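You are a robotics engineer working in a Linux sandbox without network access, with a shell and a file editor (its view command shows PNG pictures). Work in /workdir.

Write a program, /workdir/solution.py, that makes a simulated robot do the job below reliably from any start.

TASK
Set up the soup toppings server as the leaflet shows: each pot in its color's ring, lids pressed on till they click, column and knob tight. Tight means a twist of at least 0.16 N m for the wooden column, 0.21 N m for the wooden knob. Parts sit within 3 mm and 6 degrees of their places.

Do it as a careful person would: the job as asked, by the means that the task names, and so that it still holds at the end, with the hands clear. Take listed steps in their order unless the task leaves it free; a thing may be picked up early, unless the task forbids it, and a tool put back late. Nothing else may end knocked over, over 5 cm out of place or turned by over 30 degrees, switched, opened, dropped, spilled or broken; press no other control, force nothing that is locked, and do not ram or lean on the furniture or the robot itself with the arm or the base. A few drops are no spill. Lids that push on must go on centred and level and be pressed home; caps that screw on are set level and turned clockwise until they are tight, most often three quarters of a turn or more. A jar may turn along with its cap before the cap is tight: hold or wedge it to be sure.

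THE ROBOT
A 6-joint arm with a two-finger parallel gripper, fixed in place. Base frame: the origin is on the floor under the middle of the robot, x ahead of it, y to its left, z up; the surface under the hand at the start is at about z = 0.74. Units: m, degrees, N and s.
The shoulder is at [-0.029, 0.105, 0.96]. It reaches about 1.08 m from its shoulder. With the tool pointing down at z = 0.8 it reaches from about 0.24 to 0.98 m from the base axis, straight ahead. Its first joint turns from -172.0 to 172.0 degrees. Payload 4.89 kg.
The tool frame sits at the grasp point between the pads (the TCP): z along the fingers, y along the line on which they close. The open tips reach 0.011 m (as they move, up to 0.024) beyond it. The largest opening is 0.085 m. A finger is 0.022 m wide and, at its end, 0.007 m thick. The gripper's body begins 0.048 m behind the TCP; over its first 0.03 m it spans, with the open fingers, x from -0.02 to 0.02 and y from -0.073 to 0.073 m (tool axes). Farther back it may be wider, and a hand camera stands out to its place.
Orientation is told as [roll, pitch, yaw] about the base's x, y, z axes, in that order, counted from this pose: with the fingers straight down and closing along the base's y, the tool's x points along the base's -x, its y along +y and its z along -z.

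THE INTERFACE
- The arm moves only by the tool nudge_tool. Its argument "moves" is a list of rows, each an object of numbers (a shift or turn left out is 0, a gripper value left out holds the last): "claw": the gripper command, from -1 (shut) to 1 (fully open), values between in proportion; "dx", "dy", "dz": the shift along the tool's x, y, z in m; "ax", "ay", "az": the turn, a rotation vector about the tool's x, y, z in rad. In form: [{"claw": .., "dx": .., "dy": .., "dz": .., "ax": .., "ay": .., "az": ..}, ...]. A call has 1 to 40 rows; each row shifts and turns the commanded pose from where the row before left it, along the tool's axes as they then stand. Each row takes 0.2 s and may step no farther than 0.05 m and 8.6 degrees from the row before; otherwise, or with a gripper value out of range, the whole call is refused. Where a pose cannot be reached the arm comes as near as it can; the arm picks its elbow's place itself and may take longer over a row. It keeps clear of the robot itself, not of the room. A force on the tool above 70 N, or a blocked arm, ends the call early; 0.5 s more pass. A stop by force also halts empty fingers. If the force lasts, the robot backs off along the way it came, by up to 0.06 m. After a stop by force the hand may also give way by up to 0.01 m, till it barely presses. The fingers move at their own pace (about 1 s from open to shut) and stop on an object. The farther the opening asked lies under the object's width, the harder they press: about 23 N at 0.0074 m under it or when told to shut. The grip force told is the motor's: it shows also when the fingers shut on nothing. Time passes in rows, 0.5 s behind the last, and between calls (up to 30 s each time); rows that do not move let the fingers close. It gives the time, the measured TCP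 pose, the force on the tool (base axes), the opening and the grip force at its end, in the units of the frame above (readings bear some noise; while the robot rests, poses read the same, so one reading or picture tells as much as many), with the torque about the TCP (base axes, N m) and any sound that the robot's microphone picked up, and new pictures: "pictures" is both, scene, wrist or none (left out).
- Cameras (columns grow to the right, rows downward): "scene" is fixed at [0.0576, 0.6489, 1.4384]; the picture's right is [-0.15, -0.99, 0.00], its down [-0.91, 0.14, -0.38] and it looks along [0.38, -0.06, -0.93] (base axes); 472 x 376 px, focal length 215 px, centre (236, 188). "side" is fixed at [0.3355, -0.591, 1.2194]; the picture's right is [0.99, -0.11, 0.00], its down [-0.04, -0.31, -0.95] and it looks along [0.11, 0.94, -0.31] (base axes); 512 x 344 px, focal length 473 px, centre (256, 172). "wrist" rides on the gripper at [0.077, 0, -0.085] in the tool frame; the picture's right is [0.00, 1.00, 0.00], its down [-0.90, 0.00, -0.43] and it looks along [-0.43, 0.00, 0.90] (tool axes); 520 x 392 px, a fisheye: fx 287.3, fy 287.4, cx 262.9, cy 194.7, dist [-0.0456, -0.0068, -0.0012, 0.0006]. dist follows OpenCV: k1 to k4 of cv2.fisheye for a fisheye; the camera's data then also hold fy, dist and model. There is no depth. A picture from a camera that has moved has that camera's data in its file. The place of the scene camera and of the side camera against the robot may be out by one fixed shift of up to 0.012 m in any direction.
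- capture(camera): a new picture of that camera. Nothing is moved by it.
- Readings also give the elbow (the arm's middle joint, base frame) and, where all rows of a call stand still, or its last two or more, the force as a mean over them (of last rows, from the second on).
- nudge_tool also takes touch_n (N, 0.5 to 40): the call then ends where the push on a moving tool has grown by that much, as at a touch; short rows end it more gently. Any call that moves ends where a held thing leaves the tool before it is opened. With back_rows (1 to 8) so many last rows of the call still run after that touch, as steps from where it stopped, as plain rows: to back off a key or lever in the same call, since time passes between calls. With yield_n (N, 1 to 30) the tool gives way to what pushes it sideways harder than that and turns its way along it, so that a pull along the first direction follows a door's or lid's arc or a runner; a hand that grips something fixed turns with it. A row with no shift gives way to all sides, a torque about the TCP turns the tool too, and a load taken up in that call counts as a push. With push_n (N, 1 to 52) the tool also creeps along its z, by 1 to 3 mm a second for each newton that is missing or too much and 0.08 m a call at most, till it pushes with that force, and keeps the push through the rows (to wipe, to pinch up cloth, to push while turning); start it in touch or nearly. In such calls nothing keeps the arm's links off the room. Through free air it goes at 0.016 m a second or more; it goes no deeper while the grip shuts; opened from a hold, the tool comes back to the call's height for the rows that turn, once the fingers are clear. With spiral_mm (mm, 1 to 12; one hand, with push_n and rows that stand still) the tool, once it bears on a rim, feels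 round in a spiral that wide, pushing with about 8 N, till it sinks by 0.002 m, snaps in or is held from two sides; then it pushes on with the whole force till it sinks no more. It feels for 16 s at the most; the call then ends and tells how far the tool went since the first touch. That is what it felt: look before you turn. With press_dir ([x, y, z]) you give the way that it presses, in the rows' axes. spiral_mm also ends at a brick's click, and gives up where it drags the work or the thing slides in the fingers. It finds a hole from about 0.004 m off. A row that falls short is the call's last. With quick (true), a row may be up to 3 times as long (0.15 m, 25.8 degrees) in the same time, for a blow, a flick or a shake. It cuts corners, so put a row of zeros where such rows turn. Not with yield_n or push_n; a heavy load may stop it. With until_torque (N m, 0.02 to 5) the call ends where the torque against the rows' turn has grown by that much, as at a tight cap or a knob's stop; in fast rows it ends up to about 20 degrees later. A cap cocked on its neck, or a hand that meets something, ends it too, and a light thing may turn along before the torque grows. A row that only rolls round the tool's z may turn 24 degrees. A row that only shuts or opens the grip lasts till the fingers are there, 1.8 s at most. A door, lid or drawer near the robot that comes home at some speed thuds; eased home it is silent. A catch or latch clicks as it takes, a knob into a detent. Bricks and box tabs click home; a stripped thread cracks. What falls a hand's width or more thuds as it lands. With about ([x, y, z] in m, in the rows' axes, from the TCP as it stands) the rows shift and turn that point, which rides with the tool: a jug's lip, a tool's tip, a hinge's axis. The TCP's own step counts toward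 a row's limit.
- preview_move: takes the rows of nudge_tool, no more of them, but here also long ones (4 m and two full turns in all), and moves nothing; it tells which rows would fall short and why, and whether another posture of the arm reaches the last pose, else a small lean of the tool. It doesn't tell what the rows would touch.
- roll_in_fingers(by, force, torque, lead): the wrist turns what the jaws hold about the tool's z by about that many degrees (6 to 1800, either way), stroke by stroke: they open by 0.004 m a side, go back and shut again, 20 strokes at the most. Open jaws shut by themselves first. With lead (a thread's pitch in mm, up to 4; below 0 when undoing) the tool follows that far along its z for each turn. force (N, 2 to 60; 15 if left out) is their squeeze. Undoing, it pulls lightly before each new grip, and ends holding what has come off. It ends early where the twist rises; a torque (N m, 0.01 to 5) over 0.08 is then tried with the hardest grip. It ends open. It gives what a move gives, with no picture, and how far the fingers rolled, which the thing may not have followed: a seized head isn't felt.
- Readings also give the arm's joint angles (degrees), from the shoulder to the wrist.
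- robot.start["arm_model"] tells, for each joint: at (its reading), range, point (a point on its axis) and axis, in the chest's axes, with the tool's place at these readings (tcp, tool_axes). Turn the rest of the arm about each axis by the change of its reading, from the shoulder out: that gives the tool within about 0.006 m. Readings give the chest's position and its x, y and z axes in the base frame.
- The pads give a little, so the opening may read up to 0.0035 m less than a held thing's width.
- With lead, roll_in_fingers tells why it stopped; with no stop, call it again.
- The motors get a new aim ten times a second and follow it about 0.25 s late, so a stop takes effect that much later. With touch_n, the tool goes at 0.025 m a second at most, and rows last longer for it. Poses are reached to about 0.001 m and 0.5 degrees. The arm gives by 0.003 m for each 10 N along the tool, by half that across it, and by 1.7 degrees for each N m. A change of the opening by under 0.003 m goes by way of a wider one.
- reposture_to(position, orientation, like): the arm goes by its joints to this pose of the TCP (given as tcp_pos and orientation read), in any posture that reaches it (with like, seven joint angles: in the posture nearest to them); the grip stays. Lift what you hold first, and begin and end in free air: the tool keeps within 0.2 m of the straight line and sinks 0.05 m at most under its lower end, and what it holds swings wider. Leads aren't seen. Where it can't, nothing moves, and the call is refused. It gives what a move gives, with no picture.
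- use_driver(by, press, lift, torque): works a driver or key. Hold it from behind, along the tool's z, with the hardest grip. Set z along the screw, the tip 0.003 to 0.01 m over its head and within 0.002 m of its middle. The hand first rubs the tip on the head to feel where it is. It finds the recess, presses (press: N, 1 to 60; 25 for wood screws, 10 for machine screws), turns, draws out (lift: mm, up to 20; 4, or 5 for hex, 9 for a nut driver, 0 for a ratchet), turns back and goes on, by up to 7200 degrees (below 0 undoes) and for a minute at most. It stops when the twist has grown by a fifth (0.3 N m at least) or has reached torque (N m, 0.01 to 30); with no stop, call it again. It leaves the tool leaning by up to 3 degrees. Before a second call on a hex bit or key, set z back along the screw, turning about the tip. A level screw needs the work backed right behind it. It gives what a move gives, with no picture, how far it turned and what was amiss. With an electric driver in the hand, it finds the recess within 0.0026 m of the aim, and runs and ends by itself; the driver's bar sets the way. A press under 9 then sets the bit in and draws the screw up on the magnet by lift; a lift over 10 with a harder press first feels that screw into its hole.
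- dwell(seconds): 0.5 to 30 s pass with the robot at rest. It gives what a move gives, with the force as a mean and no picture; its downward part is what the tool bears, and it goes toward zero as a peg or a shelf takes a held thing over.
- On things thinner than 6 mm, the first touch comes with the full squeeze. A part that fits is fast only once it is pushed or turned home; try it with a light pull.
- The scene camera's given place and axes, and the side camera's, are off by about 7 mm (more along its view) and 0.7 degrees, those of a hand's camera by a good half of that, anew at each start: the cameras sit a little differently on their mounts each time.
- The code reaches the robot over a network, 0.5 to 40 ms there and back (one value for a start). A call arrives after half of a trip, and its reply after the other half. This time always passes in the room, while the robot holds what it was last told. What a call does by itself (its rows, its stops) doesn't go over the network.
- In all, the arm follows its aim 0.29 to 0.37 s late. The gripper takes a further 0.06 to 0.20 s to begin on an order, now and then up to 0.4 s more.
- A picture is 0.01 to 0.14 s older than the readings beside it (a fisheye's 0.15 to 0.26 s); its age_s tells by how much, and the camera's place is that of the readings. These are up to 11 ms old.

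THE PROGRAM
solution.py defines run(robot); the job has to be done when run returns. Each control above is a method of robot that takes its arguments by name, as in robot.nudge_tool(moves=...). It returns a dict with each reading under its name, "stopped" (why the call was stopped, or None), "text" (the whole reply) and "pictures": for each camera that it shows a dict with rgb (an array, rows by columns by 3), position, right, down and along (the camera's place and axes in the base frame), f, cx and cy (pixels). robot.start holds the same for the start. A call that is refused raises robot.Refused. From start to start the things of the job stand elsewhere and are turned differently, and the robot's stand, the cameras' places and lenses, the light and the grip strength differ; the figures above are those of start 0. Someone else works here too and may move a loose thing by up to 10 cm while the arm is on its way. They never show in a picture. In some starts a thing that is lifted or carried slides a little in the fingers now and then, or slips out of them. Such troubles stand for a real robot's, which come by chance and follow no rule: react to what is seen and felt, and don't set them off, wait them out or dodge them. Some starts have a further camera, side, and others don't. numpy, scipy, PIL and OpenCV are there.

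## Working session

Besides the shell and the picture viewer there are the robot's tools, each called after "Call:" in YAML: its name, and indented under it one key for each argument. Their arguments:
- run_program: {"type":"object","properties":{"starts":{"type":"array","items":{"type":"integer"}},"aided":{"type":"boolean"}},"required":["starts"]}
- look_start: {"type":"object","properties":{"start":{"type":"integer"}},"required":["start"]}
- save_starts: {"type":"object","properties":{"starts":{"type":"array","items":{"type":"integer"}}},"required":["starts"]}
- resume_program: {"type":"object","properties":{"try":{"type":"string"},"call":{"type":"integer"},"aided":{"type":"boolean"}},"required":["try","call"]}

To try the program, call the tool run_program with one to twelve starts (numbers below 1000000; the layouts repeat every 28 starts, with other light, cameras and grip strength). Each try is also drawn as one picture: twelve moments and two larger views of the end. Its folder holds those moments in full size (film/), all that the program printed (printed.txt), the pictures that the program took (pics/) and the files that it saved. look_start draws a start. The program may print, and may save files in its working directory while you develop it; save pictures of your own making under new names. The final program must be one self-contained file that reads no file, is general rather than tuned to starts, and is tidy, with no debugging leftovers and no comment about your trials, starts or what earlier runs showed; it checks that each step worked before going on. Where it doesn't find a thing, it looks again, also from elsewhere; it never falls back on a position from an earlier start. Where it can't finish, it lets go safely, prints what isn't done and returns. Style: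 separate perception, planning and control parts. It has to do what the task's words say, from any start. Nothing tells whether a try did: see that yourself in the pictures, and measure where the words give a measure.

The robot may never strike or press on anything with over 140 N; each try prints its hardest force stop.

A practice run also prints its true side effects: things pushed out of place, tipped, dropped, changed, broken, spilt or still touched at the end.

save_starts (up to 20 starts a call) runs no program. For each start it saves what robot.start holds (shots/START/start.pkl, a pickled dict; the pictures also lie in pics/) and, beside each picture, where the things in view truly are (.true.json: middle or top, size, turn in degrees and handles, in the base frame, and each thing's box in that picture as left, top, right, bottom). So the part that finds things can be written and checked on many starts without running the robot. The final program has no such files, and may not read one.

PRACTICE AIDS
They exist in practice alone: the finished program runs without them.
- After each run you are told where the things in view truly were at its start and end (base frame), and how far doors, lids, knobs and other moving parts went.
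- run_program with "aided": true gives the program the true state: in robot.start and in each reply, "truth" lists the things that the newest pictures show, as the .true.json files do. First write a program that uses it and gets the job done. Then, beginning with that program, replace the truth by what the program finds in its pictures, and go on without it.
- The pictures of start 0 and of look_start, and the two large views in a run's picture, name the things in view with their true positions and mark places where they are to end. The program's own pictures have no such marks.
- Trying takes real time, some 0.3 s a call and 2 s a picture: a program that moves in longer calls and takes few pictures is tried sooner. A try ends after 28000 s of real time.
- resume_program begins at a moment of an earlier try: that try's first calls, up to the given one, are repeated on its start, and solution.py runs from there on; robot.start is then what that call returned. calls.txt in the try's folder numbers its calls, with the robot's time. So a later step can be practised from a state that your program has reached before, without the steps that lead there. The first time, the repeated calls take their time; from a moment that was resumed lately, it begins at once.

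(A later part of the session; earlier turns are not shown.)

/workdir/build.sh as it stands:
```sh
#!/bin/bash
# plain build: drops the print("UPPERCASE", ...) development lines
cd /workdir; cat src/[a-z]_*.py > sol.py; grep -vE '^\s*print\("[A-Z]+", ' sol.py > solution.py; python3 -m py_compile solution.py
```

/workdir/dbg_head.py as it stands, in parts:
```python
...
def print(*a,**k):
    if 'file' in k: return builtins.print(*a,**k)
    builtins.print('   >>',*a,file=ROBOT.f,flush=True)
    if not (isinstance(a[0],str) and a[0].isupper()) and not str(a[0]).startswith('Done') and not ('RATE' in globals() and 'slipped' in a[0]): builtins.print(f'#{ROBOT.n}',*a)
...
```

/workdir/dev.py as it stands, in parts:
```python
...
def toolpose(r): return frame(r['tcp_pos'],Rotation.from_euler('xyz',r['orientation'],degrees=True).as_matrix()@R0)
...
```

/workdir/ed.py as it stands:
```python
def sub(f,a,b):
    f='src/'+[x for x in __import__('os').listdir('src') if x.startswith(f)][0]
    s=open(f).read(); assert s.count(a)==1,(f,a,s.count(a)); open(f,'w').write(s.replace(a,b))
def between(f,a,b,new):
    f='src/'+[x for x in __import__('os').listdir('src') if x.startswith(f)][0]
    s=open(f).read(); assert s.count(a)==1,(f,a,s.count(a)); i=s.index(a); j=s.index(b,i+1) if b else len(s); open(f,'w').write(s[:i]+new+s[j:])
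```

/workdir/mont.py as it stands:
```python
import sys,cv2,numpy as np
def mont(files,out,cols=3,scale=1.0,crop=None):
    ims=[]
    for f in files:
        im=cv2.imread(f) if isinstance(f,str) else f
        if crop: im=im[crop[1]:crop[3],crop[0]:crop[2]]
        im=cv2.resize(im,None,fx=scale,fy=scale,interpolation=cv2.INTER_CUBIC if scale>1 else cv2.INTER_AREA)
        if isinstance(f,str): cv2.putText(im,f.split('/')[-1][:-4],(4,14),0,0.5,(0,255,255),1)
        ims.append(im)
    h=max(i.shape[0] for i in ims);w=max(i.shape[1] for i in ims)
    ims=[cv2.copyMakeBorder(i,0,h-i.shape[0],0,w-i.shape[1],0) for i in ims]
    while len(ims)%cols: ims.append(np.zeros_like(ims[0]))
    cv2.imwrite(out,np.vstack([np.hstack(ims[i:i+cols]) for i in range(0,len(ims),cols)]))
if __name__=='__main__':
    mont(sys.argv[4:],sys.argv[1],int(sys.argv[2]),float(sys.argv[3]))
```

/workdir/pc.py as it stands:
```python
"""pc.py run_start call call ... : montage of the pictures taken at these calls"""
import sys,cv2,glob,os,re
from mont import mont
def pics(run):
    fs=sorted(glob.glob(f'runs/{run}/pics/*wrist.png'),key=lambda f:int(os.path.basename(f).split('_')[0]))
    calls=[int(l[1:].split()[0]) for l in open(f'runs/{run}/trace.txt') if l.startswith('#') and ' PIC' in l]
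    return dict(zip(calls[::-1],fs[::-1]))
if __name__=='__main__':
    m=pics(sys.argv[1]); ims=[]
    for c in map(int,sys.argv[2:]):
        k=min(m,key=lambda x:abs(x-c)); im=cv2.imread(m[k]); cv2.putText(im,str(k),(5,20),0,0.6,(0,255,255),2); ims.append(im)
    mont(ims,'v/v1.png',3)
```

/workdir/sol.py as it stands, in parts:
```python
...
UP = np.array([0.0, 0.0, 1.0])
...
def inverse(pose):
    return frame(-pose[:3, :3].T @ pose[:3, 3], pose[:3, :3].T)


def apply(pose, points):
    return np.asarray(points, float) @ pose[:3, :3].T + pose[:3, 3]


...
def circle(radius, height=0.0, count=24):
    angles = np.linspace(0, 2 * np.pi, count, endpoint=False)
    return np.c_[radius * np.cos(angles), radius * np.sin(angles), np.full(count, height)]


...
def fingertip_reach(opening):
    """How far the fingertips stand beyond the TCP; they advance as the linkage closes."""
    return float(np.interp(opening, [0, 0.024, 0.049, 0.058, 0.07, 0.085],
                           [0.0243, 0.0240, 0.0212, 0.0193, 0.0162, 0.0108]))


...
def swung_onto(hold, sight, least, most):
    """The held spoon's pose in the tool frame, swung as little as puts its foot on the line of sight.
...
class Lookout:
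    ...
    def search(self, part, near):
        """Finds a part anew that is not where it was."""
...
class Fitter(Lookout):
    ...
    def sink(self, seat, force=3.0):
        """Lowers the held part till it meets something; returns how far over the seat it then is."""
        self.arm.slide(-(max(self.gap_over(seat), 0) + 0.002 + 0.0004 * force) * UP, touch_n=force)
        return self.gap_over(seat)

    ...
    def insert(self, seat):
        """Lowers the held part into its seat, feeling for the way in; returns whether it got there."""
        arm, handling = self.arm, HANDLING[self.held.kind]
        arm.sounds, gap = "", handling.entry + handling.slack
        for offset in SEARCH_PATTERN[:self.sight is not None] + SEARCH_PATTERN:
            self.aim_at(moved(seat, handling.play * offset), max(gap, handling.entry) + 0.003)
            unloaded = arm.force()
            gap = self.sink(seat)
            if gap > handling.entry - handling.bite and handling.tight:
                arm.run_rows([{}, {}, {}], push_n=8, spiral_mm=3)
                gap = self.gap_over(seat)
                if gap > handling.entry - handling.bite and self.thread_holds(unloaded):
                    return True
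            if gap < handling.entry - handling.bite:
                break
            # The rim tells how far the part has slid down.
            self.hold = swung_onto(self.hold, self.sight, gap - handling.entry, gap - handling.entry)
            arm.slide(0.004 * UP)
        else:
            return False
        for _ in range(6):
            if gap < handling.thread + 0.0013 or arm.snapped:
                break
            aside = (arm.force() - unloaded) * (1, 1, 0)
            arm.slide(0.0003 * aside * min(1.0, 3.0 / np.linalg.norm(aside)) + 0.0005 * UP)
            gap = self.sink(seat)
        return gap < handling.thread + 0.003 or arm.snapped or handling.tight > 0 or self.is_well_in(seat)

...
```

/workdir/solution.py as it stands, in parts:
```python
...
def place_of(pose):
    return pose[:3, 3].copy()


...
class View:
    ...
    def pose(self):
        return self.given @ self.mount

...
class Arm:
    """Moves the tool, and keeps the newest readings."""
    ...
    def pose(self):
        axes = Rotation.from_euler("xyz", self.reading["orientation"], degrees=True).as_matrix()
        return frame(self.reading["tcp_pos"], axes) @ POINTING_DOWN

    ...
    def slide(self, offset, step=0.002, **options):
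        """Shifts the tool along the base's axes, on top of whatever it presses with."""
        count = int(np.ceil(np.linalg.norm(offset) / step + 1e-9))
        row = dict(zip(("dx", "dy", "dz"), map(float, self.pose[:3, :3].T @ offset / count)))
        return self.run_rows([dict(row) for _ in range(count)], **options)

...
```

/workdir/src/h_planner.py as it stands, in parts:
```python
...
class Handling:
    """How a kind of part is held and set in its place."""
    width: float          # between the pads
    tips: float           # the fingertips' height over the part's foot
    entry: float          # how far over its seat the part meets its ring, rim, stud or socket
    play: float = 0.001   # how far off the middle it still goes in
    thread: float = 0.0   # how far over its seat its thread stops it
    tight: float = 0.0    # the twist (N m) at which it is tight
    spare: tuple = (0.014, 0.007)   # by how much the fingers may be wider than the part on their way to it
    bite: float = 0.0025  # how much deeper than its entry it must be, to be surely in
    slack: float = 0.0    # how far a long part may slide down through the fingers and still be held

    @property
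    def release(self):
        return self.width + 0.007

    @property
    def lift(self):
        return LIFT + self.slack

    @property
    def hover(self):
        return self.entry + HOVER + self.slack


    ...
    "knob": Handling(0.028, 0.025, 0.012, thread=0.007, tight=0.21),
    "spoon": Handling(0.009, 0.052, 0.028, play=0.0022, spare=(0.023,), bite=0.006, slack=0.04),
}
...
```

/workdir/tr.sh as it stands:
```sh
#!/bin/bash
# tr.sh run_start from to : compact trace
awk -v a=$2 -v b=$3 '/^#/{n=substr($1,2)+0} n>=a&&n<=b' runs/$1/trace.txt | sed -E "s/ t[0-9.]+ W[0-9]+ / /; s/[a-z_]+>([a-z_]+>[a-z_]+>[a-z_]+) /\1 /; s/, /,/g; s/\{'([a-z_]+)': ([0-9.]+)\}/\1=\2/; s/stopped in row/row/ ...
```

View /workdir/v/v1.png

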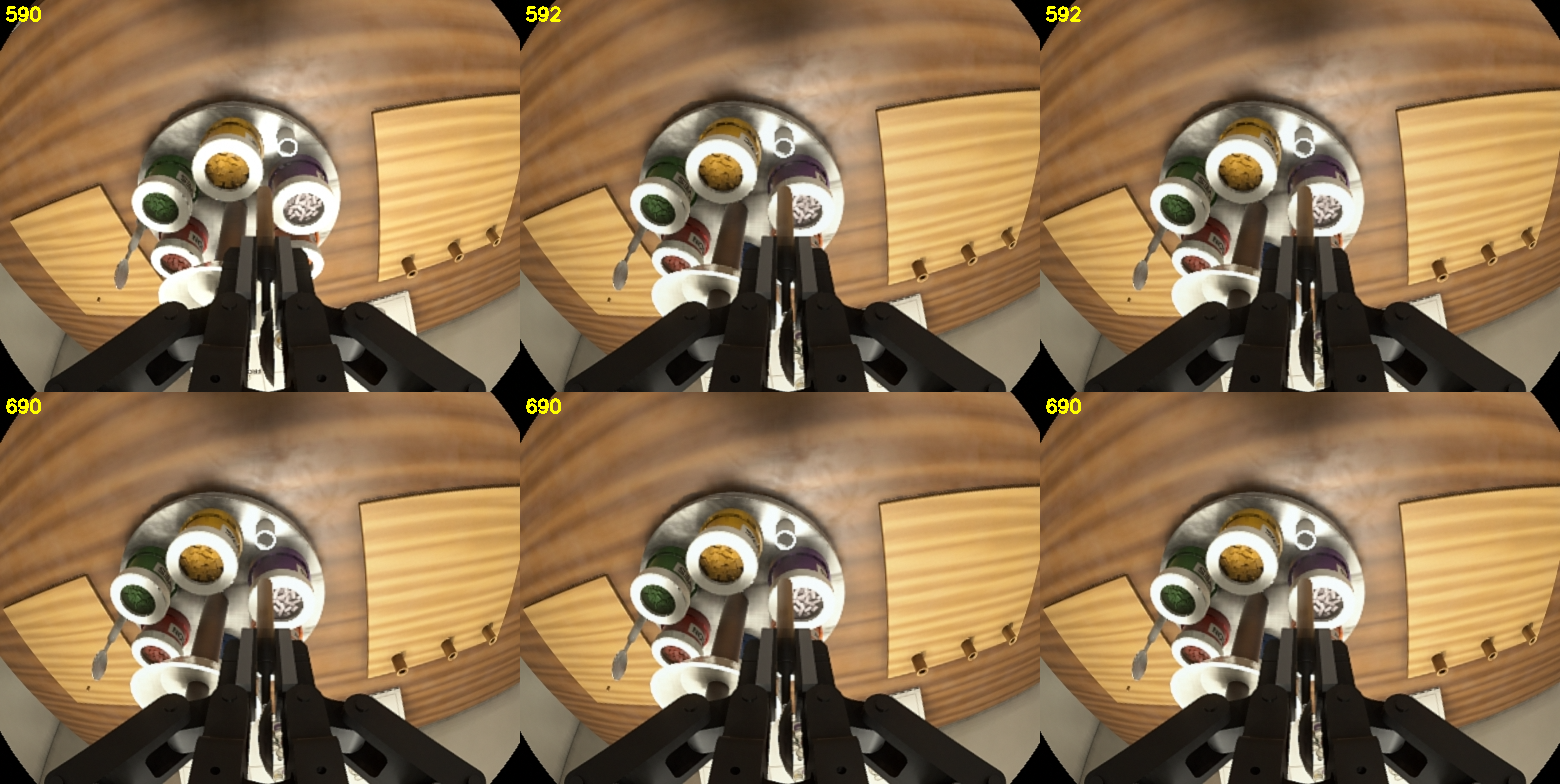

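```bash
cd /workdir; ./tr.sh 037_start69 700 836 150 | grep -v "settle\|aim_at\|>force\|insert>slide\|travel\|look_from" | head -50; grep -n "^#601 \|^#605 " runs/037_start69/trace.txt | cut -c1-400; sed -n '601p;605p' runs/037_start69/calls.txt | cut -c1-400
```

```text
#703 insert>sink>slide touch_n=3.0 [0.3328,0.4046,0.8624] [-0.1,-11.2,29.5] F[-0.4,0.8,-0.1] T[0.0,-0.02,0.0] w0.0089 row 6: touch 
#710 insert>sink>slide touch_n=3.0 [0.3347,0.4051,0.8645] [-0.1,-11.2,29.5] F[0.6,0.4,-0.1] T[-0.01,0.0,0.01] w0.0089 row 4: touch 
#719 insert>sink>slide touch_n=3.0 [0.3317,0.4059,0.8639] [-0.1,-9.4,29.5] F[-0.7,0.3,0.4] T[0.01,-0.03,0.03] w0.0089 row 5: touch 
#723 insert>sink>slide touch_n=3.0 [0.3351,0.4073,0.864] [-0.1,-9.3,29.5] F[0.0,0.1,-0.5] T[-0.02,0.02,-0.03] w0.0089 row 4: touch 
#733 insert>sink>slide touch_n=3.0 [0.3327,0.4029,0.8638] [0.5,-9.8,29.4] F[1.1,0.9,0.5] T[-0.01,-0.02,0.01] w0.0089 row 5: touch 
#737 insert>sink>slide touch_n=3.0 [0.3333,0.4068,0.8627] [-0.3,-9.0,29.5] F[0.7,-0.8,-0.7] T[-0.05,-0.01,0.01] w0.0089 row 5: touch 
#747 insert>sink>slide touch_n=3.0 [0.3345,0.4037,0.8639] [0.2,-10.8,29.4] F[-0.8,-0.4,-0.6] T[0.05,0.02,-0.01] w0.0089 row 4: touch 
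#756 insert>sink>slide touch_n=3.0 [0.3361,0.4073,0.8651] [-0.1,-11.3,29.5] F[-1.9,-0.3,-0.5] T[0.02,-0.01,-0.03] w0.0089 row 4: touch 
#760 insert>sink>slide touch_n=3.0 [0.3304,0.4034,0.8654] [0.0,-8.8,29.5] F[-0.5,-0.4,0.9] T[-0.02,-0.01,0.05] w0.0089 row 4: touch 
#768 insert>sink>slide touch_n=3.0 [0.3351,0.4095,0.8652] [0.0,-8.8,29.5] F[-0.3,0.4,1.1] T[0.04,0.04,0.0] w0.0089 row 4: touch 
#778 insert>sink>slide touch_n=3.0 [0.3348,0.4007,0.8654] [0.0,-8.8,29.5] F[-0.3,-0.3,1.4] T[-0.01,0.0,-0.02] w0.0089 row 4: touch 
#788 insert>sink>slide touch_n=3.0 [0.3297,0.4081,0.8656] [0.0,-8.8,29.5] F[-0.3,1.0,0.3] T[0.03,0.0,-0.01] w0.0089 row 4: touch 
#793 insert>sink>slide touch_n=3.0 [0.3379,0.4029,0.8653] [0.1,-8.7,29.0] F[-0.4,-0.1,0.4] T[-0.02,0.0,0.0] w0.0089 row 4: touch 
#795 set_in>bring_in [0.3383,0.4023,0.9337] [0.1,-8.8,29.0] F[0.6,-0.3,-1.3] T[0.0,0.01,0.02] w0.0089 
 >> The spoon does not go in; taking it anew.
 >> FOOT 2.25 1.37 [ 0.4 0.4 -0.1]
 >> SPOONHOLD 0.0089 [0. 0. 0.]
#807 insert>sink>slide touch_n=3.0 [0.4125,0.6684,0.8235] [0.1,-8.6,133.7] F[-0.2,0.1,0.9] T[0.06,0.04,0.0] w0.0089 row 38: touch 
#808 set_down>let_go>set_opening [0.4125,0.6684,0.8234] [0.1,-8.6,133.7] F[-0.05,0.21,0.0] T[0.0,0.0,-0.02] w0.0157 
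#809 let_go>withdraw [0.4203,0.6605,0.8928] [0.1,-8.6,133.7] F[0.2,1.0,-0.1] T[-0.03,0.03,-0.02] w0.0157 
 >> GRIP spoon seat cost 2.1 pitch 8 open 0.032 turn -0
 >> EXAMINE spoon [0.4095 0.6715 0.7481] [-0.1 -0.3 0. ] t0 m0.51
 >> INBOWL 0.71
 >> GRIP spoon seat cost 2.2 pitch 8 open 0.032 turn -0
#815 take>grasp touch_n=3 [0.413,0.6698,0.8281] [-0.3,-8.2,138.3] F[-0.4,0.0,-0.3] T[0.0,-0.01,-0.01] w0.0321 
#817 take>grasp>set_opening [0.412,0.6688,0.8239] [0.0,-7.8,137.7] F[-0.04,0.04,0.33] T[0.0,0.01,-0.01] w0.009 
#818 pick_up>take [0.4118,0.6688,0.8981] [0.0,-7.8,137.7] F[0.3,0.3,-0.7] T[-0.02,0.0,0.0] w0.009 
 >> FOOT 2.15 1.45 [ 0.7 0. -0.1]
 >> SPOONHOLD 0.009 [0. 0. 0.]
 >> SERVER [ 0.1 -0.1 0. ] -0.08 0.55
#834 insert>sink>slide touch_n=3.0 [0.3352,0.4065,0.838] [-0.1,-7.9,29.7] F[0.0,0.9,1.2] T[0.02,-0.03,0.02] w0.009 row 38: touch 
#835 set_in>let_go>set_opening [0.3341,0.4066,0.8381] [-0.1,-7.9,29.7] F[-0.1,-0.1,0.36] T[-0.02,0.01,-0.01] w0.0155 
#836 let_go>withdraw [0.3268,0.4008,0.908] [-0.1,-7.9,29.7] F[0.4,0.4,0.9] T[0.0,0.01,0.01] w0.0155 
746:#601 t1011.2 W709 bring_in>insert>sink>slide r38 {'touch_n': 3.0} [0.3341, 0.4057, 0.863] [0.0, -8.0, 29.3] F[-0.1, -0.1, -1.4] T[-0.03, 0.02, 0.01] w0.0089  stopped in row 26: touch 
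750:#605 t1016.1 W713 bring_in>insert>sink>slide r18 {'touch_n': 3.0} [0.333, 0.4054, 0.8629] [-0.2, -10.4, 29.6] F[-0.4, 0.0, -0.4] T[0.02, 0.0, 0.02] w0.0089  stopped in row 5: touch 
601 1011.2 s nudge_tool
605 1016.1 s nudge_tool
```

```bash
cd /workdir; python3 - <<'E'
import glob,re
n=0;multi=[]
for f in sorted(glob.glob('runs/0[23][0-9]_*/trace.txt')):
    cur=None
    for l in open(f):
        if 'SPOONHOLD' in l or 'HOLD spoon' in l:
            if cur: multi.append((f,cur,'again'))
            cur=[]
        elif cur is not None and 'insert>sink>slide' in l and 'bring_in' in l:
            m=re.search(r'\} \[([-\d., ]+)\]',l); p=[float(x) for x in m.group(1).split(',')]
            cur.append((l.split()[0],p))
        elif cur is not None and ('let_go' in l or 'slipped' in l):
            if cur: n+=1
            if len(cur)>1: multi.append((f,cur,'ok'))
            cur=None
print(n)
for f,c,s in multi: print(f[5:-10],c[0][0],s,[round(p[2]*1000-800,1) for _,p in c])
E
```

```text
113
028_start0 #644 ok [63.4, 37.2]
028_start0 #693 ok [39.8, 37.7]
028_start0 #735 ok [85.9, 61.2, 59.0, 59.0, 57.6, 57.7, 57.7, 57.5]
028_start0 #807 ok [73.5, 44.9, 44.8, 44.9, 44.8, 44.8, 44.9, 44.8]
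028_start0 #873 ok [47.8, 48.0, 48.0, 47.9, 47.9, 47.9, 47.9]
028_start0 #925 ok [43.2, 43.3, 43.3, 43.3, 43.3, 43.3, 43.1]
028_start0 #973 ok [90.8, 62.8, 62.8, 62.8, 62.7, 62.7, 62.8, 62.5]
028_start0 #1031 ok [42.6, 42.2, 42.3, 42.3, 42.2, 42.3, 42.1]
028_start0 #1083 ok [40.4, 40.6, 40.5, 40.8, 40.4, 40.4, 40.4]
028_start0 #1136 ok [95.5, 95.6, 96.9, 69.7, 69.6, 69.7, 69.6, 69.6, 69.7, 69.7]
028_start0 #1201 ok [104.9, 104.6, 79.1]
028_start6 #706 ok [62.6, 60.2, 34.5]
028_start6 #748 ok [77.8, 67.8, 67.8, 67.8, 67.8, 67.8, 67.8]
028_start6 #797 ok [48.1, 48.1, 48.1, 48.1, 48.1, 48.0, 48.1]
028_start6 #858 ok [37.4, 37.4, 37.5, 37.5, 37.5, 37.5, 37.5]
028_start6 #912 ok [47.3, 47.0, 47.2, 47.2, 47.2, 47.2, 47.0]
028_start6 #965 again [106.6, 78.6, 78.5, 78.6, 78.7, 78.7, 78.5, 78.4]
028_start6 #1008 again [78.6, 78.6, 78.6, 78.4, 78.6, 78.5, 78.5]
030_start5 #833 ok [56.9, 28.0]
030_start5 #1265 again [60.7, 58.7, 58.1, 57.4, 59.5, 58.7, 59.4, 59.1, 59.6, 60.5, 59.2, 59.6, 60.2, 60.1]
030_start5 #1373 ok [58.2, 58.1, 57.6, 58.3, 58.8, 57.4, 58.2, 31.3]
030_start9 #1329 ok [63.3, 65.6, 38.3]
031_start20 #1363 again [43.8, 44.6, 43.6, 44.0, 44.9, 45.1, 43.6, 45.8, 45.8, 45.7, 46.0, 45.8, 46.0]
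031_start26 #823 ok [23.8, 23.4, 23.4, 23.1]
031_start3 #837 again [51.7, 49.5, 53.5, 50.7, 47.9, 52.1, 52.0, 54.3, 54.3, 54.1, 53.4, 52.9, 52.8, 52.6]
031_start3 #933 ok [53.7, 24.9]
031_start3 #1232 ok [56.0, 27.9]
031_start7 #974 ok [50.0, 47.2, 46.4, 22.1]
031_start9 #1167 ok [54.4, 54.1, 26.7]
031_start9 #1292 ok [55.7, 27.5]
034_start55 #623 ok [63.6, 38.1]
034_start55 #664 ok [63.6, 63.8, 63.8, 64.0, 64.1, 63.5, 38.2]
034_start59 #639 ok [63.3, 37.8]
034_start60 #634 ok [64.0, 37.8]
034_start60 #687 ok [64.3, 37.7]
034_start60 #728 again [63.2, 63.3, 65.2, 62.6, 64.6, 63.4, 63.2, 64.1, 65.7, 65.4, 65.6, 65.4, 65.3, 65.4]
034_start61 #603 again [64.1, 63.9, 65.3, 64.2, 64.5, 64.6, 64.4, 65.3, 66.6, 66.7, 66.6, 64.2, 66.4, 64.2]
034_start62 #628 again [63.6, 64.6, 65.6, 64.1, 64.6, 65.5, 64.8, 66.3, 66.4, 65.1, 66.6, 66.4, 66.4, 66.5]
034_start62 #772 ok [47.5, 44.2, 37.3]
036_start10 #1287 ok [61.5, 55.5, 54.8, 57.0, 57.1, 55.8, 56.2, 41.0, 41.4, 40.8, 39.9, 40.1, 39.8, 40.0]
036_start22 #553 ok [52.3, 52.1, 52.1, 51.4, 51.0, 50.7, 50.6]
036_start22 #961 ok [57.9, 31.2]
036_start25 #582 ok [51.6, 51.3, 28.2, 23.9]
036_start3 #869 again [50.1, 48.5, 49.2, 53.2, 53.4, 51.6, 49.0, 50.1, 49.0, 53.6, 53.9, 52.2, 49.3, 53.3]
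036_start3 #988 ok [53.1, 51.2, 49.0, 53.2, 53.2, 51.7, 49.3, 50.5, 48.9, 53.1, 53.8, 31.7, 31.8, 30.7, 30.2, 27.3, 25.6, 25.8]
037_start63 #895 ok [45.1, 37.5]
037_start67 #689 ok [42.9, 38.2]
037_start68 #603 ok [63.6, 64.5, 65.7, 64.1, 66.3, 38.6]
037_start68 #682 ok [64.1, 64.4, 39.1]
037_start69 #601 again [63.0, 62.9, 65.1, 63.2, 64.8, 62.9, 62.9, 64.3, 65.1, 65.5, 65.4, 65.5, 65.6, 65.4]
037_start69 #694 again [62.8, 62.4, 64.5, 63.9, 64.0, 63.8, 62.7, 63.9, 65.1, 65.4, 65.2, 65.4, 65.6, 65.3]
037_start70 #732 ok [63.8, 63.6, 38.2]
037_start72 #604 ok [64.2, 38.3]
037_start72 #675 ok [64.3, 38.5]
```

```bash
cd /workdir; cat > t_e2.py <<'E'
from dev import *
import re
def parse(l):
    m=re.search(r'\} \[([-\d., ]+)\] \[([-\d., ]+)\] F\[([-\d., ]+)\]',l); p,o,f=[[float(x) for x in g.split(',')] for g in m.groups()]
    return toolpose(dict(tcp_pos=p,orientation=o)),np.array(f)
cases=[('034_start55',664,700),('034_start60',728,860),('034_start61',603,730),('034_start62',628,760),('037_start68',603,640),('037_start69',601,795)]
ims=[]
for run,a,b in cases:
    P=[]
    for l in open(f'runs/{run}/trace.txt'):
        if l[0]=='#' and a<=int(l[1:].split()[0])<=b:
            if 'let_go' in l: break
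            if 'insert>sink>slide' in l: P.append(parse(l))
    t0=P[0][0]; foot=apply(inverse(t0),apply(t0,fingertip_reach(.009)*UP)-0.052*UP)
    F=np.array([apply(t,foot) for t,_ in P]); F=(F-F[0]*(1,1,0)-(0,0,.762))*1000
    im=np.full((500,500,3),255,np.uint8)
    for i,(f,(t,force)) in enumerate(zip(F,P)):
        c=(int(250+f[0]*40),int(250-f[1]*40)); cv2.circle(im,c,4,(0,0,255) if f[2]<15 else (0,0,0),-1); cv2.putText(im,f'{f[2]:.1f}',(c[0]+5,c[1]),0,0.45,(200,0,0))
    cv2.circle(im,(250,250),80,(200,200,200)); cv2.putText(im,run,(5,15),0,0.5,(0,0,0)); cv2.rectangle(im,(0,0),(499,499),(0,0,0)); ims.append(im)
cv2.imwrite('v/v1.png',np.vstack([np.hstack(ims[:3]),np.hstack(ims[3:])]))
E
python3 - < t_e2.py
```

```text
(no output)
```

View /workdir/v/v1.png

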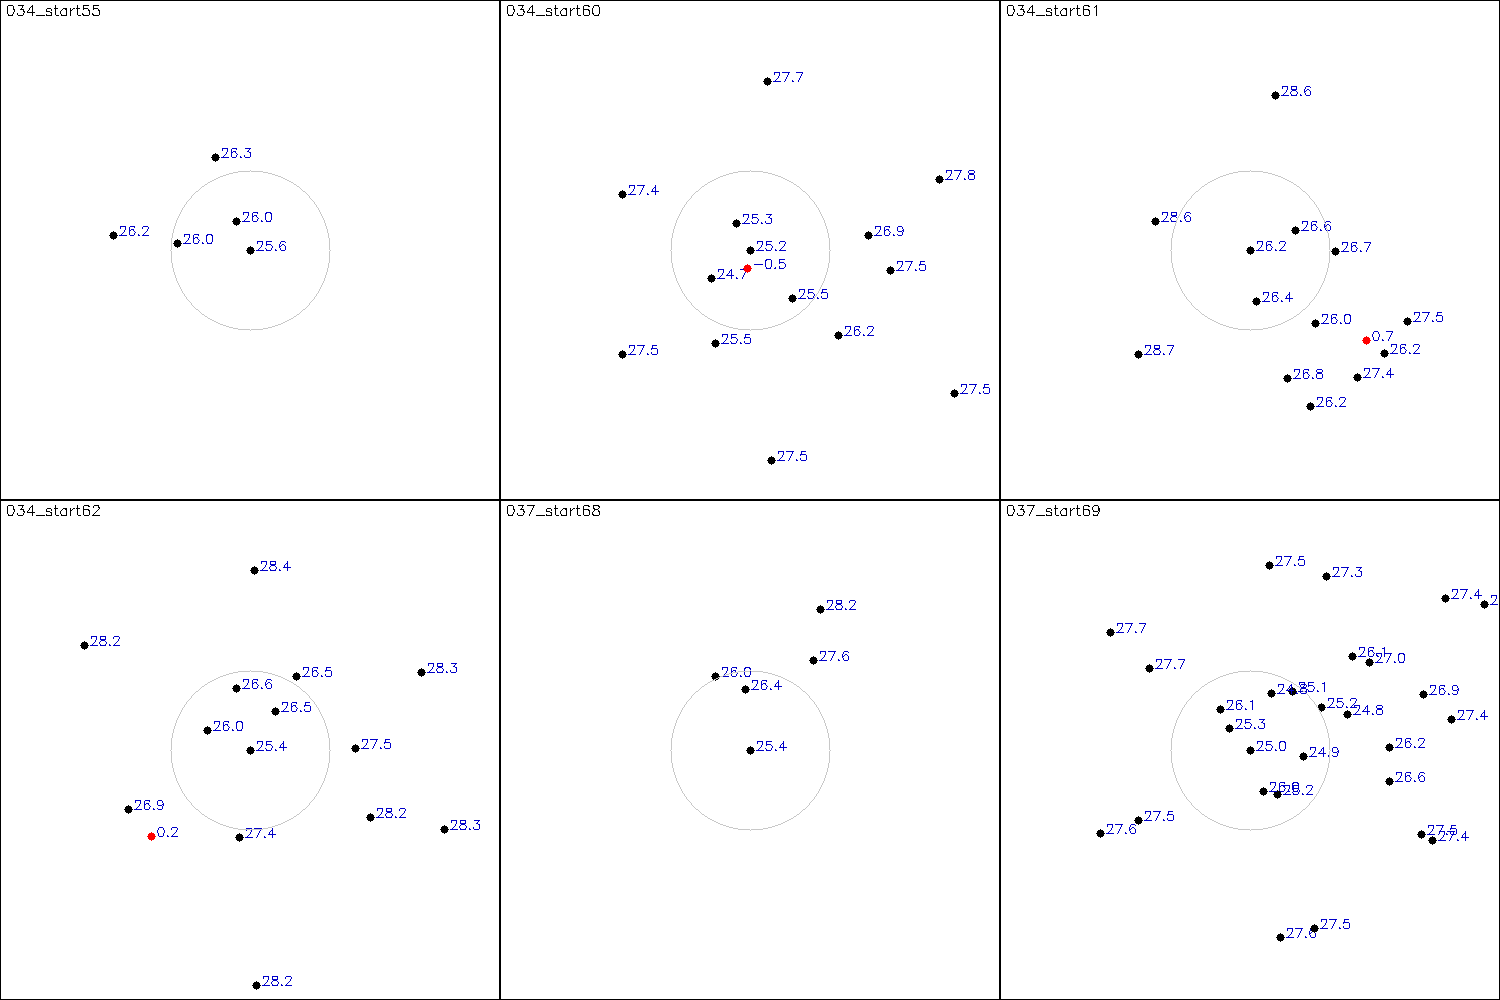

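```bash
cd /workdir; ./build.sh; cat >> solution.py <<'E'

def run(robot):
    robot.start.setdefault("arm_model", None)
    arm = Arm.__new__(Arm); arm.robot=robot; arm.reading=robot.start; arm.sounds=""; arm.carrying=False
    home = np.array([0.3345, 0.4063, 0.8690])
    def go(p):
        arm.slide((p - place_of(arm.pose)) * UP, step=0.006)
        for _ in range(5):
            e = p - place_of(arm.pose)
            if np.hypot(*e[:2]) < 0.0004: break
            arm.slide(0.6 * e)
    for force in (3, 6, 9):
        out = []
        for off in [(0, 0), (1, 0), (-1, 0), (0, 1), (0, -1), (2, 0), (-2, 0), (0, 2), (0, -2), (3, 0), (0, 3)]:
            go(home + np.r_[off, 0] / 1000)
            arm.slide(-0.016 * UP, step=0.002, touch_n=force)
            out.append(f"{off}:{arm.pose[2,3]*1000-838:.1f}")
        print(force, *out, arm.opening)
E
```

```text
(no output)
```

Call:
resume_program:
  try: "037_start69"
  call: 601

```text
start 69: the program ran to its end; ended at 1219 s after 197 calls; force stops 0; side effects: server spoon is still touched; picture: runs/038_start69/film.png
truly, at the start (base frame, m): marble server middle [0.437, 0.407, 0.765], turned -151.0 degrees; cheese pot middle [0.367, 0.88, 0.764], turned 126.0 degrees; chives pot middle [0.161, 0.495, 0.764], turned -161.0 degrees; bacon pot middle [0.044, 0.606, 0.764], turned 88.0 degrees; croutons pot middle [0.603, 0.525, 0.764], turned 55.0 degrees; carrot pot middle [0.34, 0.607, 0.772], turned 85.0 degrees; onion pot middle [0.159, 0.677, 0.772], turned -101.0 degrees; topping spoon middle [0.29, 0.792, 0.806], turned -45.0 degrees; topping spoon middle [0.35, 0.732, 0.806], turned -45.0 degrees; topping spoon middle [0.41, 0.672, 0.806], turned -45.0 degrees; cracker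 dish middle [0.833, 0.422, 0.751], turned 37.0 degrees; pot lid middle [0.536, 0.095, 0.746], turned 142.0 degrees; pot lid middle [0.561, 0.202, 0.754], turned 143.0 degrees; pot lid middle [0.946, 0.224, 0.746], turned -106.0 degrees; pot lid middle [0.651, 0.261, 0.754], turned 134.0 degrees; pot lid middle [0.853, 0.14, 0.746], turned 30.0 degrees
truly, at the end (base frame, m): marble server middle [0.436, 0.407, 0.765], turned -151.0 degrees; cheese pot middle [0.372, 0.371, 0.786], turned -150.0 degrees; chives pot middle [0.435, 0.334, 0.786], turned -151.0 degrees; bacon pot middle [0.499, 0.371, 0.786], turned -150.0 degrees; croutons pot middle [0.499, 0.443, 0.786], turned -154.0 degrees; carrot pot middle [0.436, 0.48, 0.786], turned -152.0 degrees; onion pot middle [0.373, 0.444, 0.786], turned -149.0 degrees; topping spoon middle [0.486, 0.491, 0.82], turned -149.0 degrees; topping spoon middle [0.338, 0.411, 0.848], turned -140.0 degrees; topping spoon middle [0.484, 0.322, 0.82], turned -150.0 degrees; cracker dish middle [0.437, 0.406, 0.878], turned 29.0 degrees; pot lid middle [0.499, 0.443, 0.808], turned -179.0 degrees; pot lid middle [0.373, 0.444, 0.808], turned 172.0 degrees; pot lid middle [0.372, 0.371, 0.808], turned -76.0 degrees; pot lid middle [0.435, 0.334, 0.808], turned 153.0 degrees; pot lid middle [0.499, 0.371, 0.808], turned 49.0 degrees
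3 (0, 0):24.9 (1, 0):15.1 (-1, 0):14.0 (0, 1):25.2 (0, -1):13.9 (2, 0):26.4 (-2, 0):25.1 (0, 2):25.7 (0, -2):14.5 (3, 0):25.7 (0, 3):26.9 0.0088
6 (0, 0):15.2 (1, 0):14.6 (-1, 0):15.3 (0, 1):14.4 (0, -1):14.2 (2, 0):14.9 (-2, 0):27.4 (0, 2):25.3 (0, -2):27.5 (3, 0):14.4 (0, 3):24.7 0.0088
9 (0, 0):15.1 (1, 0):14.8 (-1, 0):15.1 (0, 1):14.9 (0, -1):14.2 (2, 0):15.0 (-2, 0):15.7 (0, 2):27.1 (0, -2):14.9 (3, 0):27.1 (0, 3):27.1 0.0088
```

```bash
cd /workdir; python3 - <<'E'
exec(open('ed.py').read())
sub('h_','''    slack: float = 0.0    # how far a long part may slide down through the fingers and still be held
''','''    slack: float = 0.0    # how far a long part may slide down through the fingers and still be held
    push: float = 3.0     # the force (N) with which it is lowered into its seat
''')
sub('h_','bite=0.006, slack=0.04),','bite=0.006, slack=0.04, push=7.0),')
sub('m_','''            gap = self.sink(seat)
            if gap > handling.entry - handling.bite and handling.tight:''','''            gap = self.sink(seat, handling.push)
            if gap > handling.entry - handling.bite and handling.tight:''')
sub('m_','''            # The rim tells how far the part has slid down.
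            self.hold = swung_onto(self.hold, self.sight, gap - handling.entry, gap - handling.entry)
''','''            # The rim tells how far the part has slid down, but for the depth of its chamfer.
            self.hold = swung_onto(self.hold, self.sight, gap - handling.entry, gap - handling.entry + 0.003)
''')
E
./build.sh; python3 - <<'E'
import glob,re,collections
st=collections.defaultdict(list)
for f in sorted(glob.glob('runs/03[47]_*/trace.txt')):
    cur=None
    for l in open(f):
        m=re.search(r'>> HOLD (?:\w+ )?(pot|lid|dish|column|knob)',l)
        if m:
            if cur: st[kind].append((f[5:-10],cur))
            cur=[];kind=m.group(1)
        elif cur is not None and 'insert>sink>slide' in l:
            m=re.search(r'\} \[([-\d., ]+)\]',l); cur.append(round(float(m.group(1).split(',')[2])*1000-800,1))
        elif cur is not None and ('let_go' in l or 'slipped' in l or 'screw_down' in l):
            if cur: st[kind].append((f[5:-10]+l.split()[0],cur))
            cur=None
for k,v in st.items():
    print(k,len(v),collections.Counter(len(c) for _,c in v))
    for f,c in [x for x in v if len(x[1])>1][:8]: print('   ',f,c)
E
./tr.sh 037_start63 166 200 150 | grep -v "settle\|aim_at\|>force\|insert>slide\|travel"; python3 pc.py 037_start63 168 170 178 282 392 404
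```

```text
pot 98 Counter({1: 89, 2: 4, 3: 3, 13: 2})
    034_start56#63 [18.3, 9.8]
    034_start58#164 [18.5, 18.1, 9.6]
    034_start59#253 [21.8, 12.9]
    034_start62#183 [21.4, 12.7]
    037_start63 [21.2, 21.9, 21.3, 21.9, 20.9, 21.8, 20.9, 22.3, 20.3, 21.9, 20.7, 21.4, 22.1]
    037_start63 [20.5, 22.1, 21.4, 21.8, 20.6, 21.1, 21.0, 22.4, 20.2, 22.0, 20.5, 21.7, 22.3]
    037_start68#198 [19.1, 10.0]
    037_start70#97 [18.8, 19.9, 10.0]
lid 96 Counter({1: 96})
column 16 Counter({1: 14, 7: 1, 2: 1})
    037_start63#635 [76.3, 68.0, 68.0, 68.0, 68.0, 68.0, 68.0]
    037_start70#448 [80.2, 84.3]
dish 16 Counter({1: 15, 3: 1})
    034_start58#480 [110.4, 112.6, 97.3]
knob 16 Counter({1: 16})
#166 look_round>look_from>view [0.4178,0.577,0.8913] [0.1,-14.9,-8.1] F[-0.27,0.06,-0.02] T[0.0,-0.05,0.0] w0.0853 PIC 
 >> LABEL red pot -1.2 29.6 3 [ 0.4 -0.3 0. ]
 >> GRIP yellow pot seat cost 0.2 pitch 0 open 0.064 turn 0
#168 inspect>look_from>view [0.1655,0.8003,0.9042] [0.0,-0.1,70.1] F[-0.07,-0.06,-0.29] T[0.03,0.01,0.0] w0.0644 PIC 
#170 inspect>look_from>view [0.0992,0.8237,0.8622] [0.0,0.0,70.0] F[-0.11,-0.05,-0.21] T[-0.01,0.0,-0.01] w0.0644 PIC 
 >> EXAMINE yellow pot [0.1002 0.8244 0.7447] [-1.9 13.9 2.8] t17 m0.54
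 >> GRIP yellow pot seat cost 2.2 pitch 8 open 0.064 turn 0
#172 take>grasp touch_n=3 [0.0967,0.8228,0.7976] [3.4,8.8,-81.5] F[0.3,0.5,0.2] T[-0.01,-0.03,0.03] w0.0644 
#174 take>grasp>set_opening [0.0981,0.8237,0.7949] [3.4,8.8,-81.3] F[-0.02,0.16,1.38] T[0.0,0.01,0.01] w0.0515 
#175 pick_up>take [0.0978,0.8232,0.8299] [3.4,8.8,-81.3] F[0.0,-0.5,-1.5] T[0.0,0.0,0.0] w0.0515 
#178 hover>look_from>view [0.4663,0.4561,0.8474] [-0.5,-8.0,46.8] F[-0.29,-0.19,-0.59] T[0.0,0.03,0.0] w0.0515 PIC 
 >> HOLDS 0.19 0.42 [ 0.1 -0.1 0.1] [-12.9 -0.4 0.1] 22.5
 >> HOLD yellow pot [-12.9 -0.4 0.1] 22.5
 >> SERVER [-0.5 0.3 -0. ] 0.0 0.59
#187 insert>sink>slide touch_n=3.0 [0.4692,0.4603,0.8212] [-0.3,14.8,46.7] F[-0.9,-0.6,0.4] T[-0.05,0.05,-0.01] w0.0515 row 4: touch 
#197 insert>sink>slide touch_n=3.0 [0.4716,0.4601,0.8219] [-0.3,14.7,46.7] F[-0.4,-0.2,0.6] T[-0.01,0.03,0.0] w0.0515 row 4: touch 
```

View /workdir/v/v1.png

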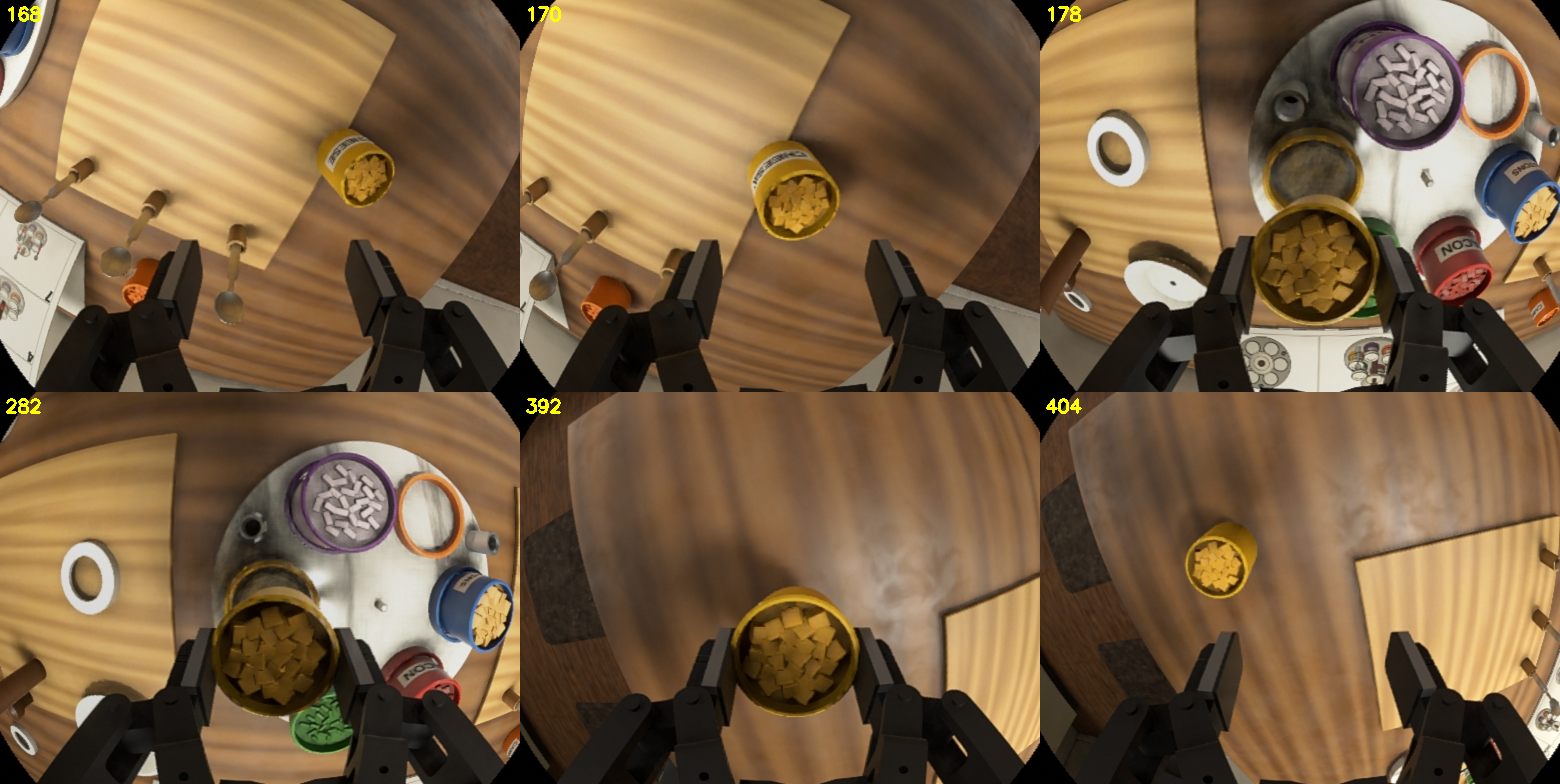

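```bash
cd /workdir; ./tr.sh 037_start66 178 240 150 | grep  "PIC\|>>\|roll" | cut -c1-110; python3 pc.py 037_start66 180 182 184 222 224 226; grep -h "LABEL" runs/03[47]_*/trace.txt | awk '{print $3, $6}' | sort -k2 -n | head -30 | tr '\n' ';'
```

```text
#178 install>check_seated>view [0.4458,0.3502,0.8817] [0.3,0.3,11.9] F[0.02,-0.16,-0.27] T[0.01,0.0,0.01] w0.0
 >> SEATED orange pot [ 0.6 1.2 -1.4] 0.57
#180 look_round>look_from>view [0.4436,0.3409,0.8918] [-0.2,-15.1,87.2] F[-0.07,0.03,-0.21] T[-0.04,-0.03,0.03
#182 look_round>look_from>view [0.4561,0.3521,0.8918] [0.0,-14.9,-178.2] F[0.08,-0.1,-0.04] T[-0.03,-0.01,0.01
#184 look_round>look_from>view [0.4359,0.3579,0.8922] [-0.1,-15.0,-37.6] F[0.02,0.17,-0.32] T[0.03,-0.02,-0.02
#186 look_round>look_from>view [0.4535,0.345,0.8919] [0.1,-15.0,141.9] F[0.06,0.1,0.14] T[0.0,0.0,0.0] w0.0849
 >> LABEL orange pot 37.5 3.1 5 [-0.3 0.5 -0. ]
#191 face_ahead>turn_back>roll [0.4452,0.3513,0.81] [0.1,-0.1,124.6] F[0.6,-0.6,-0.5] T[0.02,0.0,-0.02] w0.049
#194 face_ahead>check_seated>view [0.4465,0.3508,0.879] [0.1,-0.1,124.7] F[0.07,-0.25,0.04] T[0.01,0.0,0.02] w
 >> SEATED orange pot [-0.4 1.2 -2. ] 0.53
#196 look_round>look_from>view [0.4443,0.3401,0.8929] [0.2,-14.8,87.1] F[-0.06,-0.14,0.16] T[-0.04,-0.01,0.0] 
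#198 look_round>look_from>view [0.4547,0.3533,0.892] [0.1,-14.8,-178.5] F[0.08,0.0,-0.07] T[0.0,-0.02,-0.02] w
 >> LABEL orange pot 66.1 3.2 3 [ 0.1 0.6 -0. ]
#203 face_ahead>turn_back>roll [0.4437,0.352,0.8098] [-0.1,-0.1,95.9] F[0.1,0.2,0.1] T[-0.01,-0.03,-0.02] w0.0
#206 face_ahead>check_seated>view [0.444,0.3523,0.8792] [-0.1,-0.1,96.0] F[-0.11,0.16,-0.22] T[0.01,0.01,-0.03
 >> SEATED orange pot [-1.6 1. -1.1] 0.56
#208 look_round>look_from>view [0.4452,0.3408,0.8933] [0.1,-15.0,86.7] F[0.28,-0.06,-0.42] T[-0.02,-0.01,-0.01
#210 look_round>look_from>view [0.455,0.3521,0.8913] [0.0,-15.3,-177.9] F[-0.03,-0.04,-0.19] T[-0.03,-0.01,0.0
 >> LABEL orange pot -103.5 4.7 3 [-1.3 0.7 -0. ]
#217 face_ahead>turn_back>roll [0.444,0.3515,0.8103] [0.0,0.0,-34.1] F[-0.2,-0.2,-0.3] T[-0.01,-0.04,-0.02] w0
#220 face_ahead>check_seated>view [0.4428,0.3519,0.8803] [0.0,0.0,-34.1] F[-0.22,0.04,0.01] T[0.0,-0.02,-0.01]
 >> SEATED orange pot [ 0.9 0.3 -0.5] 0.58
#222 look_round>look_from>view [0.4445,0.3404,0.8925] [-0.4,-15.1,86.6] F[0.07,-0.01,0.05] T[0.01,0.02,0.01] w
#224 look_round>look_from>view [0.4544,0.3522,0.8929] [0.2,-15.0,-177.8] F[0.48,0.33,-0.08] T[0.0,0.0,-0.02] w
#226 look_round>look_from>view [0.4357,0.3585,0.8914] [-0.3,-14.5,-37.6] F[-0.01,0.03,-0.08] T[0.0,0.0,0.01] w
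#228 look_round>look_from>view [0.4534,0.3448,0.8916] [-0.2,-14.7,141.8] F[0.29,0.05,0.05] T[-0.02,0.0,0.01] w
 >> LABEL orange pot 39.0 2.3 5 [-0.7 0.6 0. ]
#233 face_ahead>turn_back>roll [0.4446,0.3515,0.8099] [-0.1,0.1,123.1] F[0.5,-0.5,-0.1] T[-0.02,-0.01,0.0] w0.
#236 face_ahead>check_seated>view [0.4447,0.352,0.8799] [0.0,0.1,123.1] F[0.23,0.1,0.1] T[0.0,-0.02,0.0] w0.05
 >> SEATED orange pot [-0.1 0.6 -1.6] 0.53
 >> GRIP red pot seat cost 0.5 pitch 0 open 0.064 turn 0
#238 inspect>look_from>view [0.233,0.5325,0.8981] [-0.2,-0.1,89.9] F[0.01,0.04,-0.06] T[-0.03,0.01,0.02] w0.06
#240 inspect>look_from>view [0.1622,0.5297,0.8594] [0.5,0.0,89.9] F[0.07,0.15,-0.19] T[-0.04,-0.02,-0.02] w0.0
 >> EXAMINE red pot [0.1624 0.5316 0.74 ] [-0.1 -0.5 0. ] t0 m0.59
 >> GRIP red pot seat cost 0.4 pitch 0 open 0.064 turn -0
orange 2.3;orange 3.1;orange 3.2;orange 4.7;yellow 5.4;purple 5.9;green 8.1;purple 9.4;red 11.2;yellow 12.0;green 12.3;blue 12.8;yellow 12.9;red 13.1;purple 13.8;purple 15.1;green 15.5;orange 15.9;blue 16.9;yellow 17.1;green 17.3;green 18.6;purple 18.8;green 19.0;green 19.2;purple 19.5;yellow 19.6;purple 19.9;green 20.2;green 20.3;
```

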